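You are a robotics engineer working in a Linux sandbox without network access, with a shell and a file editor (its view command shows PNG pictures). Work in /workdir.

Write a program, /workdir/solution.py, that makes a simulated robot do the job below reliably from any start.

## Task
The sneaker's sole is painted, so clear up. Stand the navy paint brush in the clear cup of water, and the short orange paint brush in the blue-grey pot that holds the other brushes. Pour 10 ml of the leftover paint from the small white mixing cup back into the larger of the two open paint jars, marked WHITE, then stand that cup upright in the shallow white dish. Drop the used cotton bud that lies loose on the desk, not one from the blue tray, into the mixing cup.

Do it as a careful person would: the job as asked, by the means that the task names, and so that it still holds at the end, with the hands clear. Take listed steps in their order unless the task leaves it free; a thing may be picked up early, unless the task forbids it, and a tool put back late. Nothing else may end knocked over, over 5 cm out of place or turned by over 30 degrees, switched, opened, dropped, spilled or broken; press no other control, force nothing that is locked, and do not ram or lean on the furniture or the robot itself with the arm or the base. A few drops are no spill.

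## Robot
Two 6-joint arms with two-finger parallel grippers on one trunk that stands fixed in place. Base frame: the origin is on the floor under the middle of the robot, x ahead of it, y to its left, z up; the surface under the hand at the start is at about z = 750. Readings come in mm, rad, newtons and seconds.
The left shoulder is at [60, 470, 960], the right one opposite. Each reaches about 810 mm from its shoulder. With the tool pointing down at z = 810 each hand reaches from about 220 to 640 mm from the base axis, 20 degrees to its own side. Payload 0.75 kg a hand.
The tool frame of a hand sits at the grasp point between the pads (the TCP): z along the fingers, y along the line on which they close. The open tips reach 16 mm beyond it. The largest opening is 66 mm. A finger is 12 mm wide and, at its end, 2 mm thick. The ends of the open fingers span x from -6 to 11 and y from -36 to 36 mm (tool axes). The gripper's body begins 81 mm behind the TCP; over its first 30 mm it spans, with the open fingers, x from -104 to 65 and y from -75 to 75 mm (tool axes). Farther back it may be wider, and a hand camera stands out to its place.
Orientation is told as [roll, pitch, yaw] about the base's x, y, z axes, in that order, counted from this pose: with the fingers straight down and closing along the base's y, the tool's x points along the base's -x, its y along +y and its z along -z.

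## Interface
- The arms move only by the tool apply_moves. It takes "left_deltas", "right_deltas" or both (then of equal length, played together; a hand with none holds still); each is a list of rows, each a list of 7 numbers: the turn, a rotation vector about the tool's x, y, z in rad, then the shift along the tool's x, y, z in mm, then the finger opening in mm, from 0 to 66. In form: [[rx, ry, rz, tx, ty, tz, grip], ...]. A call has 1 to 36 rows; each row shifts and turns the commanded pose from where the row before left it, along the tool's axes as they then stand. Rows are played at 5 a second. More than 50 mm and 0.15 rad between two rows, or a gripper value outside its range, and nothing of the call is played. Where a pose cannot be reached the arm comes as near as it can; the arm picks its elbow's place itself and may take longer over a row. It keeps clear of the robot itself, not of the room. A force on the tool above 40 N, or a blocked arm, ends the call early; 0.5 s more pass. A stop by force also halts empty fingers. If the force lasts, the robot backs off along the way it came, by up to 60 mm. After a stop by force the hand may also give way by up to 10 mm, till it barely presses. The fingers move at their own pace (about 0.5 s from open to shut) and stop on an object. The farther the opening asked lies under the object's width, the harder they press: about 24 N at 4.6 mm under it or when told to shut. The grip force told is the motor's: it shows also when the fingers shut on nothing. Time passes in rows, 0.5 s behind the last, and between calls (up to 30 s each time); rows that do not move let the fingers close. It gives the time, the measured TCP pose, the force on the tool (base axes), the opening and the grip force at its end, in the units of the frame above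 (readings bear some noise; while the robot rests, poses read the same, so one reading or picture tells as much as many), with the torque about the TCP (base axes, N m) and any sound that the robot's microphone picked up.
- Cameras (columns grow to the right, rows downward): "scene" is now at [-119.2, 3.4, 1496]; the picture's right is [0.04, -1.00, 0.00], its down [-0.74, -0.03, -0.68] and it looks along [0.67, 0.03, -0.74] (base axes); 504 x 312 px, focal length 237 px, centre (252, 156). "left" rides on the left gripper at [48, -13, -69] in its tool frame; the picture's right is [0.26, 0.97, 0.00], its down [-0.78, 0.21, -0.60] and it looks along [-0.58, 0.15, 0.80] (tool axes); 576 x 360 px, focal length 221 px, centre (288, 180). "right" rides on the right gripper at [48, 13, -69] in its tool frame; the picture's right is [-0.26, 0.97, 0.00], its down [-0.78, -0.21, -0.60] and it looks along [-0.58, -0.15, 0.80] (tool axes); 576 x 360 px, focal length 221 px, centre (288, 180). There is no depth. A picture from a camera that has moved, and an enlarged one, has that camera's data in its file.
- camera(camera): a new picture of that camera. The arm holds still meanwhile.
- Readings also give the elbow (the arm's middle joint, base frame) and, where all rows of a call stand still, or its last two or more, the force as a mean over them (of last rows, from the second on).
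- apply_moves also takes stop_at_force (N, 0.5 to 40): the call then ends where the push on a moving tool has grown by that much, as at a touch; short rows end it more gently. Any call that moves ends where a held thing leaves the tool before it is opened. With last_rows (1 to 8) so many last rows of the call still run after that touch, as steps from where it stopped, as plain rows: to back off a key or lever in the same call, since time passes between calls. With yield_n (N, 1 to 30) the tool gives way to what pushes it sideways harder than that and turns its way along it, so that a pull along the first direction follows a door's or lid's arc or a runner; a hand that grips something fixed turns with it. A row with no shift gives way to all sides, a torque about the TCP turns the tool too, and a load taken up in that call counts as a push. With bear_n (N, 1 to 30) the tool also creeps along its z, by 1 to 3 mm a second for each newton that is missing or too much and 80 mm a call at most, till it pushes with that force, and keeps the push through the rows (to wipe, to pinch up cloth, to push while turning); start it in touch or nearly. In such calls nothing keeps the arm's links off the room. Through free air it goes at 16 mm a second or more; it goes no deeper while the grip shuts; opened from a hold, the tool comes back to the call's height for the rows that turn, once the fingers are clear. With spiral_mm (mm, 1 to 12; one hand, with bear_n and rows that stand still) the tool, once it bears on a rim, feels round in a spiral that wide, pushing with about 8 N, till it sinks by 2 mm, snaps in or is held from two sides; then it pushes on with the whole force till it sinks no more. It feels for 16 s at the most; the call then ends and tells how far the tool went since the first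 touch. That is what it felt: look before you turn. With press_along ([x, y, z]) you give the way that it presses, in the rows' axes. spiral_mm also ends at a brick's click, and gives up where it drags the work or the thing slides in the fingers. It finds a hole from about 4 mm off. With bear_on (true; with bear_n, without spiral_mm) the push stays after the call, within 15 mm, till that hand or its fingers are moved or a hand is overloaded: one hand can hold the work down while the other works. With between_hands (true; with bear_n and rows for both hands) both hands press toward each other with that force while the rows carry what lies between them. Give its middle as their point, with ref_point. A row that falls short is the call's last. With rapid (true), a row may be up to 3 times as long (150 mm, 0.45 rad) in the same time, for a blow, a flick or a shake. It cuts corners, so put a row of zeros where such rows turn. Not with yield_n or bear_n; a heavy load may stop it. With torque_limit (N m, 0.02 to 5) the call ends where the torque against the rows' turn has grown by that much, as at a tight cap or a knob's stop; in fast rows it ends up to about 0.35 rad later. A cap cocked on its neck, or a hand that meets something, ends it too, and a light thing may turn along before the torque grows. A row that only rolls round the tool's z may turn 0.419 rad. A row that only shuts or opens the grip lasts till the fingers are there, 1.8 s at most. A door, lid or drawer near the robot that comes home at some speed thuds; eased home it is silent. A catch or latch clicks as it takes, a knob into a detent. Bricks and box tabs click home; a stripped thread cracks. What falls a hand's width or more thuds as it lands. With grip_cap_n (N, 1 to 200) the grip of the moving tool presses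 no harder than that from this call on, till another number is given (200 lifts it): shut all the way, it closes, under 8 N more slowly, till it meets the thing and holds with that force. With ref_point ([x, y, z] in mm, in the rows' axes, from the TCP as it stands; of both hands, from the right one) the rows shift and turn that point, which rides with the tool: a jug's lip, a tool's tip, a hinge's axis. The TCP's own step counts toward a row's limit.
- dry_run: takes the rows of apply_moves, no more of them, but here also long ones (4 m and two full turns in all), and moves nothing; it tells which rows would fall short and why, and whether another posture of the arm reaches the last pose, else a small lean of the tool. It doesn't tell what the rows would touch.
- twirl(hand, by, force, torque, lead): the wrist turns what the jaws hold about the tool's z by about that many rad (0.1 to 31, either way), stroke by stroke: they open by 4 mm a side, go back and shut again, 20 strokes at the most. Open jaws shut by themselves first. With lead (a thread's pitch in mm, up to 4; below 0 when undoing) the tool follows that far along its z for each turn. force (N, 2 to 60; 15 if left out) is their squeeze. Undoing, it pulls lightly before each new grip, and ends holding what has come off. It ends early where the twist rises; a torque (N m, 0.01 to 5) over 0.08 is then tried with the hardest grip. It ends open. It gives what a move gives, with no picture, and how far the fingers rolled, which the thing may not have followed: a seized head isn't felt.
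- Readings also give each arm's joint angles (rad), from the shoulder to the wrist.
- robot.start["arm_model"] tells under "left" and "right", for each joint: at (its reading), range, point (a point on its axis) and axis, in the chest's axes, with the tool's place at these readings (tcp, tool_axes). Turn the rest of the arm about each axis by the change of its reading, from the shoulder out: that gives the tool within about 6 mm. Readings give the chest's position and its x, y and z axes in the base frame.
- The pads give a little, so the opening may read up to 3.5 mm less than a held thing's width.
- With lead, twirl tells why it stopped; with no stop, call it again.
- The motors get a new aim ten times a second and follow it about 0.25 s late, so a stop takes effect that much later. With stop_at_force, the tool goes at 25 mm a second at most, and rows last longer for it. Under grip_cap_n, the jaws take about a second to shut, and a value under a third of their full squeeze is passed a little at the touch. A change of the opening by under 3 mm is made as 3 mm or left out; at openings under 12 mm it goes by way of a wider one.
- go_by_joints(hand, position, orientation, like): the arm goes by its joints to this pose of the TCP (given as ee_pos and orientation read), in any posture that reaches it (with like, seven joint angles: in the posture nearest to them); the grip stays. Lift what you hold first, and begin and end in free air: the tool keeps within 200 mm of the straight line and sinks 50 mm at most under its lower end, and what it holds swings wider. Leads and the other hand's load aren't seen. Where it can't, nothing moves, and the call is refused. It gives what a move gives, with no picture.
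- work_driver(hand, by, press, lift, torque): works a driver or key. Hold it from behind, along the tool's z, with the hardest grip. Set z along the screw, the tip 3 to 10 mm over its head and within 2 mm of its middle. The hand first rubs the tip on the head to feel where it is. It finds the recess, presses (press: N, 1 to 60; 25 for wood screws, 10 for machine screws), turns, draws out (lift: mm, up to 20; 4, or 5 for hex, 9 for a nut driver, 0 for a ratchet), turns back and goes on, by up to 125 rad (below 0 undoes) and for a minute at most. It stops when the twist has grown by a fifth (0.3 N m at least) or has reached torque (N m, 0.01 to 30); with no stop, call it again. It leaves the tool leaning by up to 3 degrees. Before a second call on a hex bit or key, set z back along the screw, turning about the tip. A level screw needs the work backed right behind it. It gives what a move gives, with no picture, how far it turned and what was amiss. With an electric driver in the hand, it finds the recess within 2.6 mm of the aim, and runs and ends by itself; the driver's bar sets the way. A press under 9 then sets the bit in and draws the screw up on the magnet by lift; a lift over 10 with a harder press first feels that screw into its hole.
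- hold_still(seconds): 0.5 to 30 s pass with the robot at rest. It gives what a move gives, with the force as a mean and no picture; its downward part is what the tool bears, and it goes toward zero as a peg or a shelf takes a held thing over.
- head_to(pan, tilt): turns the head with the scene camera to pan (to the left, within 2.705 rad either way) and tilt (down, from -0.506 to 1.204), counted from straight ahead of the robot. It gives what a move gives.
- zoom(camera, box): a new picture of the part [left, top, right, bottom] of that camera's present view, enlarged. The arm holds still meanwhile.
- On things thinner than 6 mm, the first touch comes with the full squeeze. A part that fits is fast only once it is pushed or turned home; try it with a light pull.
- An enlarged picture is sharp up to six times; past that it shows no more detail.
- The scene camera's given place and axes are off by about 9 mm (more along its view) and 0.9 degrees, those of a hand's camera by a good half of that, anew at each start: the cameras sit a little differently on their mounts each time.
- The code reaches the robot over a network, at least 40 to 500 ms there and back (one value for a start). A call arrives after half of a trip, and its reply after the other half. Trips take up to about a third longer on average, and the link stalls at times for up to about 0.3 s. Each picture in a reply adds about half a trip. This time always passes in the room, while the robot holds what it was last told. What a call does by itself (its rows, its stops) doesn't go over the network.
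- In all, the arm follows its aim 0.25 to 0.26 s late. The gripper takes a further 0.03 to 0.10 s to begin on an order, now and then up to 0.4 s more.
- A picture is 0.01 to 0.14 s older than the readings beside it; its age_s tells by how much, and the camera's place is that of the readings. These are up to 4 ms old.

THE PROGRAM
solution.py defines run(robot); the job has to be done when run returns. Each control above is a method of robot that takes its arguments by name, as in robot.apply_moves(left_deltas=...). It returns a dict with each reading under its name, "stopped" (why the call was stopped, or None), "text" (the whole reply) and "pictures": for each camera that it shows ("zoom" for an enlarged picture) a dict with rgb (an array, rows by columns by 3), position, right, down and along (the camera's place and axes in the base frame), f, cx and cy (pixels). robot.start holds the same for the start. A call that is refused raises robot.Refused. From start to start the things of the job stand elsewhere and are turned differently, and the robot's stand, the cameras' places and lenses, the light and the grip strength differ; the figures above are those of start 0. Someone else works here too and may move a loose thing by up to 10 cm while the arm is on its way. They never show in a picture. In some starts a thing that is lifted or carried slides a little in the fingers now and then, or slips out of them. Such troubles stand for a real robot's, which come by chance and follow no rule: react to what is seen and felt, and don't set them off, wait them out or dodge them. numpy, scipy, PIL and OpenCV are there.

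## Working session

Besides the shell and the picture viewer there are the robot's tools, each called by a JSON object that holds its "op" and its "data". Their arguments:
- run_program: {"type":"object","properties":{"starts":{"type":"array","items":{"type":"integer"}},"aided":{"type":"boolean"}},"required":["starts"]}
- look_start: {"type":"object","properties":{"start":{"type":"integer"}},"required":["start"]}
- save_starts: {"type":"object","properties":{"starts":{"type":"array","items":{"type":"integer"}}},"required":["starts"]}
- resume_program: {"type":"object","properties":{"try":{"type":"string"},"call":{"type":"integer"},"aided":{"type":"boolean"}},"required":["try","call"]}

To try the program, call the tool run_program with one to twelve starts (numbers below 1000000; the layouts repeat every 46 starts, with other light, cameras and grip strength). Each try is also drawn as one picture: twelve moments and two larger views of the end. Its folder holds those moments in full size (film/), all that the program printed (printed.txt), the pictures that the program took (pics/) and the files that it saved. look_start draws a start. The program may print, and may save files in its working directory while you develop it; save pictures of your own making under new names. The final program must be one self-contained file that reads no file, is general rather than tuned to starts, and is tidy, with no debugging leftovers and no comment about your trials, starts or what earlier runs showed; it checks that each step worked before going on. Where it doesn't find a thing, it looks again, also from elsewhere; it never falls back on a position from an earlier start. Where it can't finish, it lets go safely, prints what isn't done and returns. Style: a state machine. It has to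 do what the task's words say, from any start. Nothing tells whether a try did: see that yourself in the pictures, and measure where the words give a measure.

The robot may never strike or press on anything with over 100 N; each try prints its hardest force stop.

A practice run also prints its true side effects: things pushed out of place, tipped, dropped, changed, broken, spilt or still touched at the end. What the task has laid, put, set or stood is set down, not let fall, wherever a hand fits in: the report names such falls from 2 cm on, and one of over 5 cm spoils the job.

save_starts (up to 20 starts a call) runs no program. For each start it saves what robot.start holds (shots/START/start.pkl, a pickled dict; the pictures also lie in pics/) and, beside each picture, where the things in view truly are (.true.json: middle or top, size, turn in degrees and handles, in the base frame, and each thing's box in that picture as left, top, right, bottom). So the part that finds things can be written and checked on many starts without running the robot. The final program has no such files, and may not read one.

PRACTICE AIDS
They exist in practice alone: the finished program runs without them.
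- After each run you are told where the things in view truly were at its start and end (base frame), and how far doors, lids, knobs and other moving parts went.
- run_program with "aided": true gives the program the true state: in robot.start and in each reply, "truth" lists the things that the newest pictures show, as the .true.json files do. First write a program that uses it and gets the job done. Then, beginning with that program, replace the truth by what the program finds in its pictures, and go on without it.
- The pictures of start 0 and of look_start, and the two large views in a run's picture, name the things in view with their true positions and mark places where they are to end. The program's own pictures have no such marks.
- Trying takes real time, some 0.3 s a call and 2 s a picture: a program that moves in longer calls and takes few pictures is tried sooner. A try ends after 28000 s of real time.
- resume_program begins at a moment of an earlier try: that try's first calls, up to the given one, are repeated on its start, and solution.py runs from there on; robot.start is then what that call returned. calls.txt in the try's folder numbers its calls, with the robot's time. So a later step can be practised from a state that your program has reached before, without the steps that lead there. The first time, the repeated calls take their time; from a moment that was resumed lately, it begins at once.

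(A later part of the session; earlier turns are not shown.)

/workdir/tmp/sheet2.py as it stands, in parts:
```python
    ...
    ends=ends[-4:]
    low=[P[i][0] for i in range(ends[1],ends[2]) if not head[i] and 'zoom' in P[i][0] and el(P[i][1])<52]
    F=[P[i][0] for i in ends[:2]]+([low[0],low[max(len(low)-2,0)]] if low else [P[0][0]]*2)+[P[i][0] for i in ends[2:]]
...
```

View /workdir/tmp/a.png

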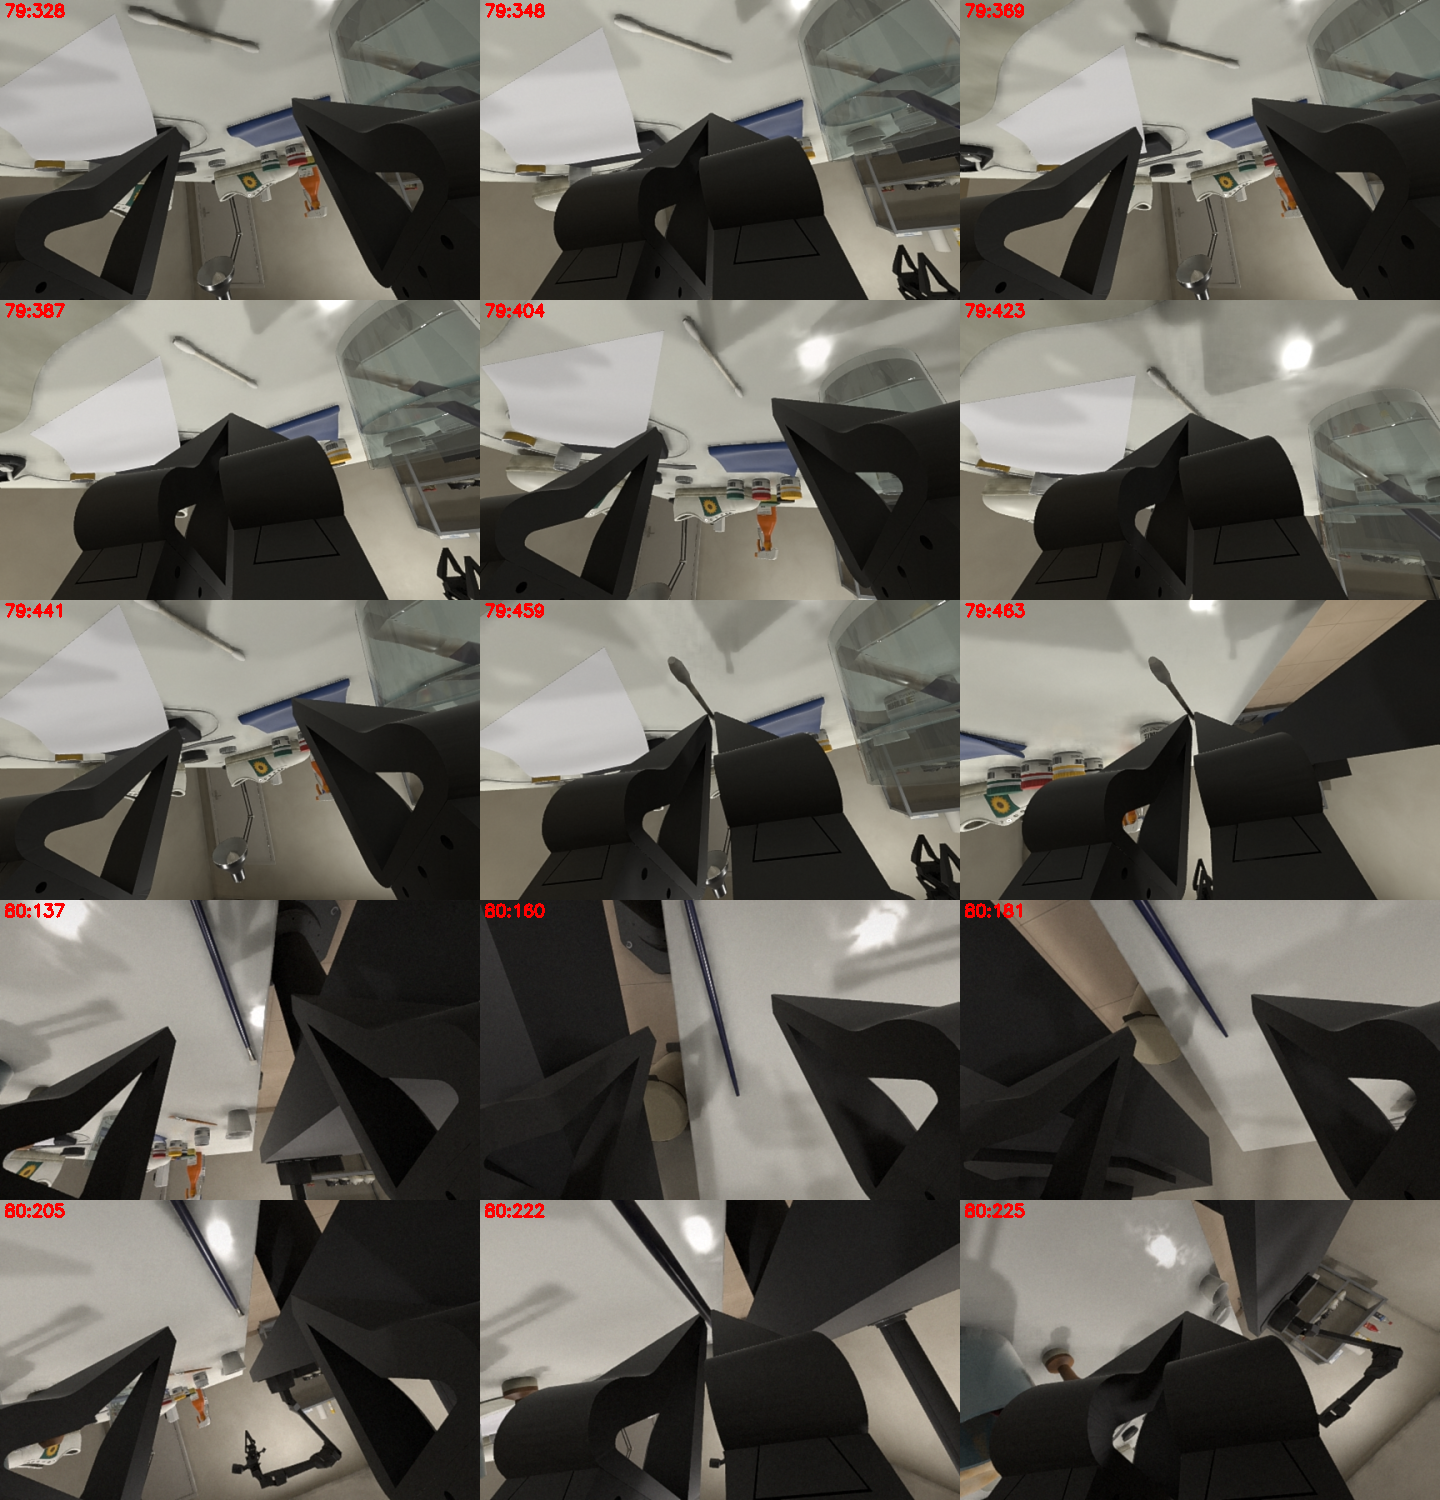

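{"op": "run_program", "data": {"starts": [90,91,104,105,106,107,108,109,110,111,112,113]}}

```text
start 90: the program ran to its end; ended at 576 s after 364 calls; force stops 0; side effects: none; picture: runs/044_start90/film.png
truly, at the start (base frame, mm): navy paint brush middle [293.0, -107.0, 753.0], turned 137.0 degrees; rinsing cup middle [494.0, -45.0, 793.0], turned 19.0 degrees; short orange paint brush middle [331.0, -4.0, 753.0], turned -173.0 degrees; brush pot middle [505.0, -225.0, 800.0], turned 180.0 degrees; mixing cup middle [367.0, 176.0, 773.0], turned 94.0 degrees; white paint jar middle [328.0, 265.0, 771.0], turned -147.0 degrees; white paint dish middle [384.0, 419.0, 764.0], turned -164.0 degrees; cotton bud middle [471.0, 53.0, 752.0], turned -165.0 degrees; red paint brush middle [485.0, -232.0, 838.0], turned 179.0 degrees; yellow paint brush middle [484.0, -219.0, 837.0], turned -178.0 degrees; wax dauber middle [492.0, -142.0, 785.0], turned -180.0 degrees; yellow jar cap middle [484.0, 346.0, 789.0], turned -90.0 degrees; yellow paint jar middle [484.0, 346.0, 771.0], turned -90.0 degrees; black jar cap middle [486.0, 422.0, 789.0], turned -90.0 degrees; open wax tin middle [590.0, -195.0, 760.0], turned 180.0 degrees; red jar cap middle [547.0, 366.0, 789.0], turned -90.0 degrees
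truly, at the end (base frame, mm): navy paint brush middle [525.0, -43.0, 842.0], turned -177.0 degrees; rinsing cup middle [494.0, -45.0, 793.0], turned 19.0 degrees; brush pot middle [505.0, -225.0, 800.0], turned 180.0 degrees; mixing cup middle [384.0, 417.0, 780.0], turned 116.0 degrees; white paint jar middle [328.0, 265.0, 771.0], turned -147.0 degrees; white paint dish middle [384.0, 419.0, 764.0], turned -164.0 degrees; cotton bud middle [386.0, 425.0, 792.0], turned 74.0 degrees; black jar cap middle [486.0, 422.0, 789.0], turned -90.0 degrees; yellow jar cap middle [484.0, 346.0, 789.0], turned -90.0 degrees; black paint jar middle [486.0, 422.0, 771.0], turned -90.0 degrees; yellow paint jar middle [484.0, 346.0, 771.0], turned -90.0 degrees; kitchen scale tare button middle [504.0, -605.0, 769.0], slid to -0.0 (shut 0.0, open 2.0); red jar cap middle [547.0, 366.0, 789.0], turned -90.0 degrees; red paint jar middle [547.0, 366.0, 771.0], turned -90.0 degrees; sponge middle [520.0, 630.0, 766.0]; green jar cap middle [610.0, 378.0, 789.0], turned -90.0 degrees
truly, parts that move: kitchen scale tare button slides from 0 (shut) to 2 (open) mm: -0 at the start, -0 to -0 on the way, -0 at the end
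by its level the jar has got 9.1 ml

start 91: the program ran to its end; ended at 507 s after 346 calls; force stops 0; side effects: none; picture: runs/044_start91/film.png
truly, at the start (base frame, mm): navy paint brush middle [280.0, -371.0, 753.0], turned -135.0 degrees; rinsing cup middle [469.0, -75.0, 793.0], turned 134.0 degrees; short orange paint brush middle [315.0, -19.0, 753.0], turned -14.0 degrees; brush pot middle [505.0, -275.0, 800.0], turned 180.0 degrees; mixing cup middle [356.0, 162.0, 773.0], turned 124.0 degrees; white paint jar middle [383.0, 46.0, 771.0], turned 15.0 degrees; white paint dish middle [364.0, 359.0, 764.0], turned 30.0 degrees; cotton bud middle [510.0, 20.0, 752.0], turned 0.0 degrees; yellow jar cap middle [484.0, 296.0, 789.0], turned -90.0 degrees; red paint brush middle [485.0, -282.0, 838.0], turned 179.0 degrees; yellow paint brush middle [484.0, -269.0, 837.0], turned -178.0 degrees; yellow paint jar middle [484.0, 296.0, 771.0], turned -90.0 degrees; folded cleaning cloth middle [555.0, 160.0, 753.0], its own corners [[617.0, 230.0, 751.0], [610.0, 231.0, 753.0], [611.0, 227.0, 754.0], [615.0, 223.0, 756.0]], 27% lying open; red jar cap middle [547.0, 316.0, 789.0], turned -90.0 degrees; black jar cap middle [486.0, 372.0, 789.0], turned -90.0 degrees; wax dauber middle [492.0, -192.0, 785.0], turned -180.0 degrees
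truly, at the end (base frame, mm): navy paint brush middle [440.0, -87.0, 842.0], turned 18.0 degrees; rinsing cup middle [469.0, -75.0, 793.0], turned 134.0 degrees; short orange paint brush middle [522.0, -273.0, 822.0], turned 61.0 degrees; brush pot middle [505.0, -275.0, 800.0], turned 180.0 degrees; mixing cup middle [366.0, 444.0, 780.0], turned 142.0 degrees; white paint jar middle [383.0, 46.0, 771.0], turned 15.0 degrees; white paint dish middle [366.0, 445.0, 764.0], turned 30.0 degrees; cotton bud middle [362.0, 452.0, 792.0], turned -74.0 degrees; black jar cap middle [486.0, 372.0, 789.0], turned -90.0 degrees; black paint jar middle [486.0, 372.0, 771.0], turned -90.0 degrees; yellow jar cap middle [484.0, 296.0, 789.0], turned -90.0 degrees; sponge middle [520.0, 580.0, 766.0]; yellow paint jar middle [484.0, 296.0, 771.0], turned -90.0 degrees; red jar cap middle [547.0, 316.0, 789.0], turned -90.0 degrees; kitchen scale tare button middle [504.0, -655.0, 769.0], slid to -0.0 (shut 0.0, open 2.0); small spray bottle middle [530.0, 720.0, 862.0], turned -150.0 degrees
truly, parts that move: left desk drawer slides from 0 (shut) to 220 (open) mm: 0 at the start, 0 to 0 on the way, 0 at the end; kitchen scale tare button slides from 0 (shut) to 2 (open) mm: -0 at the start, -0 to -0 on the way, -0 at the end
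by its level the jar has got 10.7 ml

start 104: the program ran to its end; ended at 511 s after 309 calls; force stops 0; side effects: none; picture: runs/044_start104/film.png
truly, at the start (base frame, mm): navy paint brush middle [342.0, -373.0, 753.0], turned 115.0 degrees; rinsing cup middle [480.0, -115.0, 793.0], turned 89.0 degrees; short orange paint brush middle [343.0, -69.0, 753.0], turned -120.0 degrees; brush pot middle [505.0, -325.0, 800.0], turned 180.0 degrees; mixing cup middle [238.0, -61.0, 773.0], turned -91.0 degrees; white paint jar middle [317.0, 63.0, 771.0], turned 133.0 degrees; white paint dish middle [238.0, 220.0, 764.0], turned -171.0 degrees; cotton bud middle [549.0, -91.0, 752.0], turned 112.0 degrees; red paint brush middle [484.0, -332.0, 838.0], turned 179.0 degrees; yellow paint brush middle [484.0, -319.0, 837.0], turned -178.0 degrees; wax dauber middle [492.0, -242.0, 785.0], turned 180.0 degrees; open wax tin middle [590.0, -295.0, 760.0], turned 180.0 degrees; brown sneaker middle [629.0, -435.0, 801.0], turned -176.0 degrees; yellow jar cap middle [484.0, 246.0, 789.0], turned -90.0 degrees; grey insole middle [682.0, -177.0, 752.0], turned 3.0 degrees; yellow paint jar middle [484.0, 246.0, 771.0], turned -90.0 degrees
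truly, at the end (base frame, mm): navy paint brush middle [448.0, -121.0, 844.0], turned 11.0 degrees; rinsing cup middle [480.0, -115.0, 793.0], turned 89.0 degrees; brush pot middle [505.0, -325.0, 800.0], turned 180.0 degrees; mixing cup middle [233.0, 221.0, 780.0], turned -93.0 degrees; white paint jar middle [317.0, 63.0, 771.0], turned 133.0 degrees; white paint dish middle [236.0, 220.0, 764.0], turned -170.0 degrees; cotton bud middle [241.0, 218.0, 792.0], turned 171.0 degrees; black jar cap middle [486.0, 322.0, 789.0], turned -90.0 degrees; sponge middle [520.0, 530.0, 766.0]; small spray bottle middle [530.0, 670.0, 862.0], turned -150.0 degrees; black paint jar middle [486.0, 322.0, 771.0], turned -90.0 degrees; yellow jar cap middle [484.0, 246.0, 789.0], turned -90.0 degrees; wax dauber middle [492.0, -242.0, 785.0], turned 180.0 degrees; yellow paint jar middle [484.0, 246.0, 771.0], turned -90.0 degrees; red jar cap middle [547.0, 266.0, 789.0], turned -90.0 degrees; right desk drawer middle [309.0, -535.0, 633.0], slid to 0.0 (shut 0.0, open 220.0)
truly, parts that move: middle desk drawer slides from 0 (shut) to 220 (open) mm: 0 at the start, 0 to 0 on the way, 0 at the end; right desk drawer slides from 0 (shut) to 220 (open) mm: 0 at the start, 0 to 0 on the way, 0 at the end; small spray bottle trigger turns from 0 (shut) to 20 (open) degrees: -0 at the start, -0 to -0 on the way, -0 at the end
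by its level the jar has got 9.8 ml

start 105: the program ran to its end; ended at 425 s after 290 calls; force stops 0; side effects: none; picture: runs/044_start105/film.png
truly, at the start (base frame, mm): navy paint brush middle [357.0, -349.0, 753.0], turned -59.0 degrees; rinsing cup middle [479.0, -150.0, 793.0], turned -145.0 degrees; short orange paint brush middle [260.0, -174.0, 753.0], turned -95.0 degrees; brush pot middle [505.0, -325.0, 800.0], turned 180.0 degrees; mixing cup middle [264.0, -35.0, 773.0], turned 91.0 degrees; white paint jar middle [368.0, 114.0, 771.0], turned 13.0 degrees; white paint dish middle [290.0, 115.0, 764.0], turned -97.0 degrees; yellow jar cap middle [484.0, 246.0, 789.0], turned -90.0 degrees; red paint brush middle [485.0, -332.0, 838.0], turned 179.0 degrees; folded cleaning cloth middle [555.0, 110.0, 753.0], its own corners [[617.0, 180.0, 751.0], [610.0, 181.0, 753.0], [611.0, 177.0, 754.0], [615.0, 173.0, 756.0]], 27% lying open; yellow paint brush middle [484.0, -319.0, 837.0], turned -178.0 degrees; yellow paint jar middle [484.0, 246.0, 771.0], turned -90.0 degrees; red jar cap middle [547.0, 266.0, 789.0], turned -90.0 degrees; wax dauber middle [492.0, -242.0, 785.0], turned -180.0 degrees; black jar cap middle [486.0, 322.0, 789.0], turned -90.0 degrees; red paint jar middle [547.0, 266.0, 771.0], turned -90.0 degrees
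truly, at the end (base frame, mm): navy paint brush middle [452.0, -169.0, 845.0], turned 39.0 degrees; rinsing cup middle [479.0, -150.0, 793.0], turned -145.0 degrees; short orange paint brush middle [522.0, -321.0, 822.0], turned 70.0 degrees; brush pot middle [505.0, -325.0, 800.0], turned 180.0 degrees; mixing cup middle [292.0, 115.0, 780.0], turned 94.0 degrees; white paint jar middle [368.0, 114.0, 771.0], turned 13.0 degrees; white paint dish middle [290.0, 115.0, 764.0], turned -97.0 degrees; cotton bud middle [287.0, 122.0, 792.0], turned -73.0 degrees; yellow paint brush middle [484.0, -319.0, 837.0], turned -178.0 degrees; black jar cap middle [486.0, 322.0, 789.0], turned -90.0 degrees; sponge middle [520.0, 530.0, 766.0]; small spray bottle middle [530.0, 670.0, 862.0], turned -150.0 degrees; black paint jar middle [486.0, 322.0, 771.0], turned -90.0 degrees; yellow jar cap middle [484.0, 246.0, 789.0], turned -90.0 degrees; wax dauber middle [492.0, -242.0, 785.0], turned -180.0 degrees; yellow paint jar middle [484.0, 246.0, 771.0], turned -90.0 degrees
truly, parts that move: middle desk drawer slides from 0 (shut) to 220 (open) mm: 0 at the start, 0 to 0 on the way, 0 at the end; right desk drawer slides from 0 (shut) to 220 (open) mm: 0 at the start, 0 to 0 on the way, 0 at the end; small spray bottle trigger turns from 0 (shut) to 20 (open) degrees: -0 at the start, -0 to -0 on the way, -0 at the end
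by its level the jar has got 9.9 ml

start 106: the program ran to its end; ended at 589 s after 345 calls; force stops 0; side effects: none; picture: runs/044_start106/film.png
truly, at the start (base frame, mm): navy paint brush middle [248.0, -185.0, 753.0], turned -59.0 degrees; rinsing cup middle [455.0, -64.0, 793.0], turned 40.0 degrees; short orange paint brush middle [322.0, -8.0, 753.0], turned -81.0 degrees; brush pot middle [505.0, -225.0, 800.0], turned 180.0 degrees; mixing cup middle [419.0, 71.0, 773.0], turned 90.0 degrees; white paint jar middle [382.0, 160.0, 771.0], turned -102.0 degrees; white paint dish middle [402.0, 409.0, 764.0], turned -2.0 degrees; cotton bud middle [535.0, 26.0, 752.0], turned 74.0 degrees; red paint brush middle [485.0, -232.0, 838.0], turned 179.0 degrees; yellow paint brush middle [484.0, -219.0, 837.0], turned -178.0 degrees; wax dauber middle [492.0, -142.0, 785.0], turned -180.0 degrees; yellow jar cap middle [484.0, 346.0, 789.0], turned -90.0 degrees
truly, at the end (base frame, mm): navy paint brush middle [486.0, -63.0, 842.0], turned 180.0 degrees; rinsing cup middle [455.0, -64.0, 793.0], turned 40.0 degrees; short orange paint brush middle [520.0, -222.0, 821.0], turned 63.0 degrees; brush pot middle [505.0, -225.0, 800.0], turned 180.0 degrees; mixing cup middle [400.0, 410.0, 780.0], turned 146.0 degrees; white paint jar middle [382.0, 160.0, 771.0], turned -102.0 degrees; white paint dish middle [402.0, 409.0, 764.0], turned -2.0 degrees; cotton bud middle [412.0, 397.0, 798.0], turned -44.0 degrees; black jar cap middle [486.0, 422.0, 789.0], turned -90.0 degrees; yellow jar cap middle [484.0, 346.0, 789.0], turned -90.0 degrees; black paint jar middle [486.0, 422.0, 771.0], turned -90.0 degrees; yellow paint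 jar middle [484.0, 346.0, 771.0], turned -90.0 degrees; kitchen scale tare button middle [504.0, -605.0, 769.0], slid to -0.0 (shut 0.0, open 2.0); red jar cap middle [547.0, 366.0, 789.0], turned -90.0 degrees; red paint jar middle [547.0, 366.0, 771.0], turned -90.0 degrees; sponge middle [520.0, 630.0, 766.0]
truly, parts that move: kitchen scale tare button slides from 0 (shut) to 2 (open) mm: -0 at the start, -0 to -0 on the way, -0 at the end; middle desk drawer slides from 0 (shut) to 220 (open) mm: 0 at the start, 0 to 0 on the way, 0 at the end; right desk drawer slides from 0 (shut) to 220 (open) mm: 0 at the start, 0 to 0 on the way, 0 at the end
by its level the jar has got 10.1 ml

start 107: the program ran to its end; ended at 500 s after 301 calls; force stops 0; side effects: none; picture: runs/044_start107/film.png
truly, at the start (base frame, mm): navy paint brush middle [279.0, -247.0, 753.0], turned -103.0 degrees; rinsing cup middle [477.0, -164.0, 793.0], turned 135.0 degrees; short orange paint brush middle [289.0, -81.0, 753.0], turned 167.0 degrees; brush pot middle [505.0, -325.0, 800.0], turned 180.0 degrees; mixing cup middle [286.0, 12.0, 773.0], turned -147.0 degrees; white paint jar middle [446.0, 118.0, 771.0], turned 13.0 degrees; white paint dish middle [243.0, 166.0, 764.0], turned 86.0 degrees; cotton bud middle [565.0, 26.0, 752.0], turned 13.0 degrees; red paint brush middle [484.0, -332.0, 838.0], turned 179.0 degrees; yellow paint brush middle [484.0, -319.0, 837.0], turned -178.0 degrees; wax dauber middle [492.0, -242.0, 785.0], turned 180.0 degrees; yellow jar cap middle [484.0, 246.0, 789.0], turned -90.0 degrees; yellow paint jar middle [484.0, 246.0, 771.0], turned -90.0 degrees; open wax tin middle [590.0, -295.0, 760.0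], turned 180.0 degrees; folded cleaning cloth middle [555.0, 110.0, 753.0], its own corners [[617.0, 180.0, 751.0], [610.0, 180.0, 753.0], [611.0, 176.0, 754.0], [615.0, 173.0, 756.0]], 27% lying open; black jar cap middle [486.0, 322.0, 789.0], turned -90.0 degrees
truly, at the end (base frame, mm): navy paint brush middle [508.0, -157.0, 844.0], turned -162.0 degrees; rinsing cup middle [477.0, -164.0, 793.0], turned 135.0 degrees; short orange paint brush middle [522.0, -322.0, 822.0], turned 64.0 degrees; brush pot middle [505.0, -325.0, 800.0], turned 180.0 degrees; mixing cup middle [245.0, 166.0, 780.0], turned -175.0 degrees; white paint jar middle [446.0, 118.0, 771.0], turned 13.0 degrees; white paint dish middle [243.0, 166.0, 764.0], turned 86.0 degrees; cotton bud middle [236.0, 181.0, 798.0], turned -59.0 degrees; black jar cap middle [486.0, 322.0, 789.0], turned -90.0 degrees; sponge middle [520.0, 530.0, 766.0]; small spray bottle middle [530.0, 670.0, 862.0], turned -150.0 degrees; black paint jar middle [486.0, 322.0, 771.0], turned -90.0 degrees; yellow jar cap middle [484.0, 246.0, 789.0], turned -90.0 degrees; wax dauber middle [492.0, -242.0, 785.0], turned 180.0 degrees; yellow paint jar middle [484.0, 246.0, 771.0], turned -90.0 degrees; red jar cap middle [547.0, 266.0, 789.0], turned -90.0 degrees
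truly, parts that move: middle desk drawer slides from 0 (shut) to 220 (open) mm: 0 at the start, 0 to 0 on the way, 0 at the end; right desk drawer slides from 0 (shut) to 220 (open) mm: 0 at the start, 0 to 0 on the way, 0 at the end; small spray bottle trigger turns from 0 (shut) to 20 (open) degrees: -0 at the start, -0 to -0 on the way, -0 at the end
by its level the jar has got 9.8 ml

start 108: the program ran to its end; ended at 505 s after 301 calls; force stops 0; side effects: none; picture: runs/044_start108/film.png
truly, at the start (base frame, mm): navy paint brush middle [268.0, -363.0, 753.0], turned -36.0 degrees; rinsing cup middle [496.0, -113.0, 793.0], turned 180.0 degrees; short orange paint brush middle [314.0, -138.0, 753.0], turned 85.0 degrees; brush pot middle [505.0, -275.0, 800.0], turned 180.0 degrees; mixing cup middle [443.0, -29.0, 773.0], turned -166.0 degrees; white paint jar middle [391.0, 118.0, 771.0], turned -130.0 degrees; white paint dish middle [275.0, 369.0, 764.0], turned -128.0 degrees; cotton bud middle [467.0, 50.0, 752.0], turned -148.0 degrees; red paint brush middle [485.0, -282.0, 838.0], turned 179.0 degrees; yellow paint brush middle [484.0, -269.0, 837.0], turned -178.0 degrees; wax dauber middle [492.0, -192.0, 785.0], turned 180.0 degrees; yellow jar cap middle [484.0, 296.0, 789.0], turned -90.0 degrees; open wax tin middle [590.0, -245.0, 760.0], turned 180.0 degrees; yellow paint jar middle [484.0, 296.0, 771.0], turned -90.0 degrees; folded cleaning cloth middle [555.0, 160.0, 753.0], its own corners [[617.0, 230.0, 751.0], [610.0, 230.0, 753.0], [611.0, 226.0, 754.0], [615.0, 223.0, 756.0]], 27% lying open; red jar cap middle [547.0, 316.0, 789.0], turned -90.0 degrees
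truly, at the end (base frame, mm): navy paint brush middle [525.0, -101.0, 842.0], turned -161.0 degrees; rinsing cup middle [496.0, -113.0, 793.0], turned 180.0 degrees; short orange paint brush middle [521.0, -275.0, 822.0], turned 55.0 degrees; brush pot middle [505.0, -275.0, 800.0], turned 180.0 degrees; mixing cup middle [274.0, 372.0, 780.0], turned 106.0 degrees; white paint jar middle [391.0, 118.0, 771.0], turned -130.0 degrees; white paint dish middle [273.0, 370.0, 764.0], turned -127.0 degrees; cotton bud middle [269.0, 387.0, 796.0], turned 104.0 degrees; black jar cap middle [486.0, 372.0, 789.0], turned -90.0 degrees; black paint jar middle [486.0, 372.0, 771.0], turned -90.0 degrees; yellow jar cap middle [484.0, 296.0, 789.0], turned -90.0 degrees; sponge middle [520.0, 580.0, 766.0]; yellow paint jar middle [484.0, 296.0, 771.0], turned -90.0 degrees; red jar cap middle [547.0, 316.0, 789.0], turned -90.0 degrees; small spray bottle middle [530.0, 720.0, 862.0], turned -150.0 degrees; red paint jar middle [547.0, 316.0, 771.0], turned -90.0 degrees
truly, parts that move: left desk drawer slides from 0 (shut) to 220 (open) mm: 0 at the start, 0 to 0 on the way, 0 at the end; right desk drawer slides from 0 (shut) to 220 (open) mm: 0 at the start, 0 to 0 on the way, 0 at the end
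by its level the jar has got 10.4 ml

start 109: the program ran to its end; ended at 497 s after 300 calls; force stops 0; side effects: none; picture: runs/044_start109/film.png
truly, at the start (base frame, mm): navy paint brush middle [258.0, -220.0, 753.0], turned 93.0 degrees; rinsing cup middle [497.0, 6.0, 793.0], turned -78.0 degrees; short orange paint brush middle [369.0, -42.0, 753.0], turned -156.0 degrees; brush pot middle [505.0, -225.0, 800.0], turned 180.0 degrees; mixing cup middle [371.0, 89.0, 773.0], turned -83.0 degrees; white paint jar middle [445.0, 173.0, 771.0], turned 53.0 degrees; white paint dish middle [373.0, 328.0, 764.0], turned 97.0 degrees; cotton bud middle [499.0, 78.0, 752.0], turned 10.0 degrees; red paint brush middle [485.0, -232.0, 838.0], turned 179.0 degrees; yellow paint brush middle [484.0, -219.0, 837.0], turned -178.0 degrees; yellow jar cap middle [484.0, 346.0, 789.0], turned -90.0 degrees; wax dauber middle [492.0, -142.0, 785.0], turned 180.0 degrees; yellow paint jar middle [484.0, 346.0, 771.0], turned -90.0 degrees; folded cleaning cloth middle [555.0, 210.0, 753.0], its own corners [[617.0, 280.0, 751.0], [610.0, 280.0, 753.0], [611.0, 276.0, 754.0], [615.0, 273.0, 756.0]], 27% lying open; red jar cap middle [547.0, 366.0, 789.0], turned -90.0 degrees; black jar cap middle [486.0, 422.0, 789.0], turned -90.0 degrees
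truly, at the end (base frame, mm): navy paint brush middle [529.0, 1.0, 842.0], turned 172.0 degrees; rinsing cup middle [498.0, 5.0, 793.0], turned -78.0 degrees; short orange paint brush middle [521.0, -223.0, 822.0], turned 60.0 degrees; brush pot middle [505.0, -225.0, 800.0], turned 180.0 degrees; mixing cup middle [374.0, 328.0, 780.0], turned 170.0 degrees; white paint jar middle [445.0, 173.0, 771.0], turned 53.0 degrees; white paint dish middle [373.0, 328.0, 764.0], turned 97.0 degrees; cotton bud middle [370.0, 312.0, 797.0], turned 91.0 degrees; black jar cap middle [486.0, 422.0, 789.0], turned -90.0 degrees; yellow jar cap middle [484.0, 346.0, 789.0], turned -90.0 degrees; black paint jar middle [486.0, 422.0, 771.0], turned -90.0 degrees; yellow paint jar middle [484.0, 346.0, 771.0], turned -90.0 degrees; kitchen scale tare button middle [504.0, -605.0, 769.0], slid to -0.0 (shut 0.0, open 2.0); red jar cap middle [547.0, 366.0, 789.0], turned -90.0 degrees; red paint jar middle [547.0, 366.0, 771.0], turned -90.0 degrees; sponge middle [520.0, 630.0, 766.0]
truly, parts that move: kitchen scale tare button slides from 0 (shut) to 2 (open) mm: -0 at the start, -0 to -0 on the way, -0 at the end
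by its level the jar has got 9.9 ml

start 110: the program ran to its end; ended at 638 s after 423 calls; force stops 0; side effects: none; picture: runs/044_start110/film.png
truly, at the start (base frame, mm): navy paint brush middle [328.0, -138.0, 753.0], turned -120.0 degrees; rinsing cup middle [539.0, -103.0, 793.0], turned -97.0 degrees; short orange paint brush middle [462.0, 8.0, 753.0], turned 90.0 degrees; brush pot middle [555.0, -275.0, 800.0], turned 180.0 degrees; mixing cup middle [289.0, 124.0, 773.0], turned 52.0 degrees; white paint jar middle [496.0, 201.0, 771.0], turned 145.0 degrees; white paint dish middle [281.0, 301.0, 764.0], turned -87.0 degrees; cotton bud middle [523.0, -37.0, 752.0], turned -166.0 degrees; red paint brush middle [535.0, -282.0, 838.0], turned 179.0 degrees; yellow paint brush middle [534.0, -269.0, 837.0], turned -178.0 degrees; wax dauber middle [542.0, -192.0, 785.0], turned -180.0 degrees; yellow jar cap middle [534.0, 296.0, 789.0], turned -90.0 degrees; yellow paint jar middle [534.0, 296.0, 771.0], turned -90.0 degrees; black jar cap middle [536.0, 372.0, 789.0], turned -90.0 degrees; red jar cap middle [597.0, 316.0, 789.0], turned -90.0 degrees
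truly, at the end (base frame, mm): navy paint brush middle [570.0, -98.0, 842.0], turned -169.0 degrees; rinsing cup middle [539.0, -103.0, 793.0], turned -97.0 degrees; short orange paint brush middle [570.0, -273.0, 821.0], turned 58.0 degrees; brush pot middle [555.0, -275.0, 800.0], turned 180.0 degrees; mixing cup middle [281.0, 302.0, 780.0], turned 92.0 degrees; white paint jar middle [496.0, 201.0, 771.0], turned 145.0 degrees; white paint dish middle [281.0, 301.0, 764.0], turned -87.0 degrees; cotton bud middle [274.0, 321.0, 800.0], turned 101.0 degrees; black jar cap middle [536.0, 372.0, 789.0], turned -90.0 degrees; black paint jar middle [536.0, 372.0, 771.0], turned -90.0 degrees; yellow jar cap middle [534.0, 296.0, 789.0], turned -90.0 degrees; yellow paint jar middle [534.0, 296.0, 771.0], turned -90.0 degrees; sponge middle [570.0, 580.0, 766.0]; kitchen scale tare button middle [554.0, -655.0, 769.0], slid to -0.0 (shut 0.0, open 2.0); right desk drawer middle [359.0, -485.0, 633.0], slid to 0.0 (shut 0.0, open 220.0); red jar cap middle [597.0, 316.0, 789.0], turned -90.0 degrees
truly, parts that move: right desk drawer slides from 0 (shut) to 220 (open) mm: 0 at the start, 0 to 0 on the way, 0 at the end; kitchen scale tare button slides from 0 (shut) to 2 (open) mm: -0 at the start, -0 to -0 on the way, -0 at the end; middle desk drawer slides from 0 (shut) to 220 (open) mm: 0 at the start, 0 to 0 on the way, 0 at the end; left desk drawer slides from 0 (shut) to 220 (open) mm: 0 at the start, 0 to 0 on the way, 0 at the end
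trouble: the orange brush does not show where it was expected
by its level the jar has got 9.8 ml

start 111: the program ran to its end; ended at 584 s after 387 calls; force stops 0; side effects: none; picture: runs/044_start111/film.png
truly, at the start (base frame, mm): navy paint brush middle [301.0, -312.0, 753.0], turned -180.0 degrees; rinsing cup middle [475.0, -1.0, 793.0], turned 89.0 degrees; short orange paint brush middle [343.0, -180.0, 753.0], turned -144.0 degrees; brush pot middle [505.0, -225.0, 800.0], turned 180.0 degrees; mixing cup middle [408.0, 130.0, 773.0], turned -74.0 degrees; white paint jar middle [357.0, 311.0, 771.0], turned 160.0 degrees; white paint dish middle [335.0, 425.0, 764.0], turned 32.0 degrees; yellow paint brush middle [484.0, -219.0, 837.0], turned -178.0 degrees; yellow jar cap middle [484.0, 346.0, 789.0], turned -90.0 degrees; wax dauber middle [492.0, -142.0, 785.0], turned -180.0 degrees; yellow paint jar middle [484.0, 346.0, 771.0], turned -90.0 degrees; red jar cap middle [547.0, 366.0, 789.0], turned -90.0 degrees; black jar cap middle [486.0, 422.0, 789.0], turned -90.0 degrees; folded cleaning cloth middle [555.0, 210.0, 753.0], its own corners [[617.0, 280.0, 751.0], [610.0, 281.0, 753.0], [611.0, 277.0, 754.0], [615.0, 273.0, 756.0]], 27% lying open; red paint jar middle [547.0, 366.0, 771.0], turned -90.0 degrees; black paint jar middle [486.0, 422.0, 771.0], turned -90.0 degrees
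truly, at the end (base frame, mm): rinsing cup middle [475.0, -1.0, 793.0], turned 89.0 degrees; brush pot middle [505.0, -225.0, 800.0], turned 180.0 degrees; mixing cup middle [334.0, 425.0, 780.0], turned 159.0 degrees; white paint jar middle [357.0, 311.0, 771.0], turned 160.0 degrees; white paint dish middle [335.0, 425.0, 764.0], turned 32.0 degrees; cotton bud middle [335.0, 434.0, 792.0], turned 79.0 degrees; black jar cap middle [486.0, 422.0, 789.0], turned -90.0 degrees; yellow jar cap middle [484.0, 346.0, 789.0], turned -90.0 degrees; black paint jar middle [486.0, 422.0, 771.0], turned -90.0 degrees; yellow paint jar middle [484.0, 346.0, 771.0], turned -90.0 degrees; kitchen scale tare button middle [504.0, -605.0, 769.0], slid to -0.0 (shut 0.0, open 2.0); red jar cap middle [547.0, 366.0, 789.0], turned -90.0 degrees; red paint jar middle [547.0, 366.0, 771.0], turned -90.0 degrees; sponge middle [520.0, 630.0, 766.0]; green jar cap middle [610.0, 378.0, 789.0], turned -90.0 degrees; kitchen scale middle [590.0, -550.0, 759.0], turned -90.0 degrees
truly, parts that move: kitchen scale tare button slides from 0 (shut) to 2 (open) mm: -0 at the start, -0 to -0 on the way, -0 at the end; left desk drawer slides from 0 (shut) to 220 (open) mm: 0 at the start, 0 to 0 on the way, 0 at the end
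trouble: the navy brush is not in the hand
by its level the jar has got 9.9 ml
trouble: the cotton bud is not in the hand

start 112: the program ran to its end; ended at 495 s after 341 calls; force stops 0; side effects: none; picture: runs/044_start112/film.png
truly, at the start (base frame, mm): navy paint brush middle [418.0, -284.0, 753.0], turned 75.0 degrees; rinsing cup middle [535.0, 58.0, 793.0], turned 143.0 degrees; short orange paint brush middle [408.0, -95.0, 753.0], turned 60.0 degrees; brush pot middle [555.0, -175.0, 800.0], turned 180.0 degrees; mixing cup middle [401.0, 32.0, 773.0], turned 145.0 degrees; white paint jar middle [447.0, 319.0, 771.0], turned 6.0 degrees; white paint dish middle [298.0, 341.0, 764.0], turned -158.0 degrees; cotton bud middle [555.0, 151.0, 752.0], turned -8.0 degrees; red paint brush middle [535.0, -182.0, 838.0], turned 179.0 degrees; yellow paint brush middle [534.0, -169.0, 837.0], turned -178.0 degrees; wax dauber middle [542.0, -92.0, 785.0], turned -180.0 degrees; yellow jar cap middle [534.0, 396.0, 789.0], turned -90.0 degrees; middle desk drawer middle [359.0, 175.0, 633.0], slid to 0.0 (shut 0.0, open 220.0); yellow paint jar middle [534.0, 396.0, 771.0], turned -90.0 degrees; folded cleaning cloth middle [605.0, 260.0, 753.0], its own corners [[667.0, 330.0, 751.0], [660.0, 331.0, 753.0], [661.0, 327.0, 754.0], [665.0, 323.0, 756.0]], 27% lying open
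truly, at the end (base frame, mm): navy paint brush middle [546.0, 28.0, 845.0], turned 119.0 degrees; rinsing cup middle [535.0, 58.0, 793.0], turned 143.0 degrees; short orange paint brush middle [572.0, -172.0, 822.0], turned 67.0 degrees; brush pot middle [555.0, -175.0, 800.0], turned 180.0 degrees; mixing cup middle [321.0, 293.0, 780.0], turned -155.0 degrees; white paint jar middle [447.0, 319.0, 771.0], turned 6.0 degrees; white paint dish middle [322.0, 292.0, 764.0], turned -157.0 degrees; cotton bud middle [307.0, 306.0, 800.0], turned -46.0 degrees; black jar cap middle [536.0, 472.0, 789.0], turned -90.0 degrees; yellow jar cap middle [534.0, 396.0, 789.0], turned -90.0 degrees; black paint jar middle [536.0, 472.0, 771.0], turned -90.0 degrees; yellow paint jar middle [534.0, 396.0, 771.0], turned -90.0 degrees; kitchen scale tare button middle [554.0, -555.0, 769.0], slid to -0.0 (shut 0.0, open 2.0); red jar cap middle [597.0, 416.0, 789.0], turned -90.0 degrees; red paint jar middle [597.0, 416.0, 771.0], turned -90.0 degrees; right desk drawer middle [359.0, -385.0, 633.0], slid to 0.0 (shut 0.0, open 220.0)
truly, parts that move: middle desk drawer slides from 0 (shut) to 220 (open) mm: 0 at the start, 0 to 0 on the way, 0 at the end; right desk drawer slides from 0 (shut) to 220 (open) mm: 0 at the start, 0 to 0 on the way, 0 at the end; kitchen scale tare button slides from 0 (shut) to 2 (open) mm: -0 at the start, -0 to -0 on the way, -0 at the end
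by its level the jar has got 9.7 ml

start 113: the program ran to its end; ended at 443 s after 294 calls; force stops 0; side effects: none; picture: runs/044_start113/film.png
truly, at the start (base frame, mm): navy paint brush middle [378.0, -335.0, 753.0], turned -74.0 degrees; rinsing cup middle [480.0, -129.0, 793.0], turned -27.0 degrees; short orange paint brush middle [284.0, -196.0, 753.0], turned 74.0 degrees; brush pot middle [505.0, -325.0, 800.0], turned 180.0 degrees; mixing cup middle [246.0, 8.0, 773.0], turned -79.0 degrees; white paint jar middle [419.0, 138.0, 771.0], turned 24.0 degrees; white paint dish middle [282.0, 196.0, 764.0], turned -70.0 degrees; cotton bud middle [555.0, 7.0, 752.0], turned 161.0 degrees; red paint brush middle [484.0, -332.0, 838.0], turned 179.0 degrees; yellow paint brush middle [484.0, -319.0, 837.0], turned -178.0 degrees; wax dauber middle [492.0, -242.0, 785.0], turned 180.0 degrees; open wax tin middle [590.0, -295.0, 760.0], turned 180.0 degrees; brown sneaker middle [629.0, -435.0, 801.0], turned -176.0 degrees; yellow jar cap middle [484.0, 246.0, 789.0], turned -90.0 degrees; yellow paint jar middle [484.0, 246.0, 771.0], turned -90.0 degrees; grey insole middle [682.0, -177.0, 752.0], turned 3.0 degrees
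truly, at the end (base frame, mm): navy paint brush middle [448.0, -127.0, 842.0], turned -7.0 degrees; rinsing cup middle [480.0, -129.0, 793.0], turned -27.0 degrees; short orange paint brush middle [521.0, -329.0, 822.0], turned 39.0 degrees; brush pot middle [505.0, -325.0, 800.0], turned 180.0 degrees; mixing cup middle [285.0, 196.0, 780.0], turned -81.0 degrees; white paint jar middle [419.0, 138.0, 771.0], turned 24.0 degrees; white paint dish middle [282.0, 196.0, 764.0], turned -70.0 degrees; cotton bud middle [279.0, 202.0, 792.0], turned 118.0 degrees; black jar cap middle [486.0, 322.0, 789.0], turned -90.0 degrees; sponge middle [520.0, 530.0, 766.0]; black paint jar middle [486.0, 322.0, 771.0], turned -90.0 degrees; small spray bottle middle [530.0, 670.0, 862.0], turned -150.0 degrees; yellow jar cap middle [484.0, 246.0, 789.0], turned -90.0 degrees; yellow paint jar middle [484.0, 246.0, 771.0], turned -90.0 degrees; wax dauber middle [492.0, -242.0, 785.0], turned 180.0 degrees; red jar cap middle [547.0, 266.0, 789.0], turned -90.0 degrees
truly, parts that move: middle desk drawer slides from 0 (shut) to 220 (open) mm: 0 at the start, 0 to 0 on the way, 0 at the end; small spray bottle trigger turns from 0 (shut) to 20 (open) degrees: -0 at the start, -0 to -0 on the way, -0 at the end; right desk drawer slides from 0 (shut) to 220 (open) mm: 0 at the start, 0 to 0 on the way, 0 at the end
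by its level the jar has got 10.3 ml
```

```bash
cd /workdir && sed -i 's/el(P\[i\]\[1\])<52/el(P[i][1])<56/' tmp/sheet2.py && ./py tmp/sheet2.py 044_start{90,91,104,105,106,107} && cp tmp/a.png tmp/a1.png && ./py tmp/sheet2.py 044_start{108,109,110,111,112,113}
```

```text
(no output)
```

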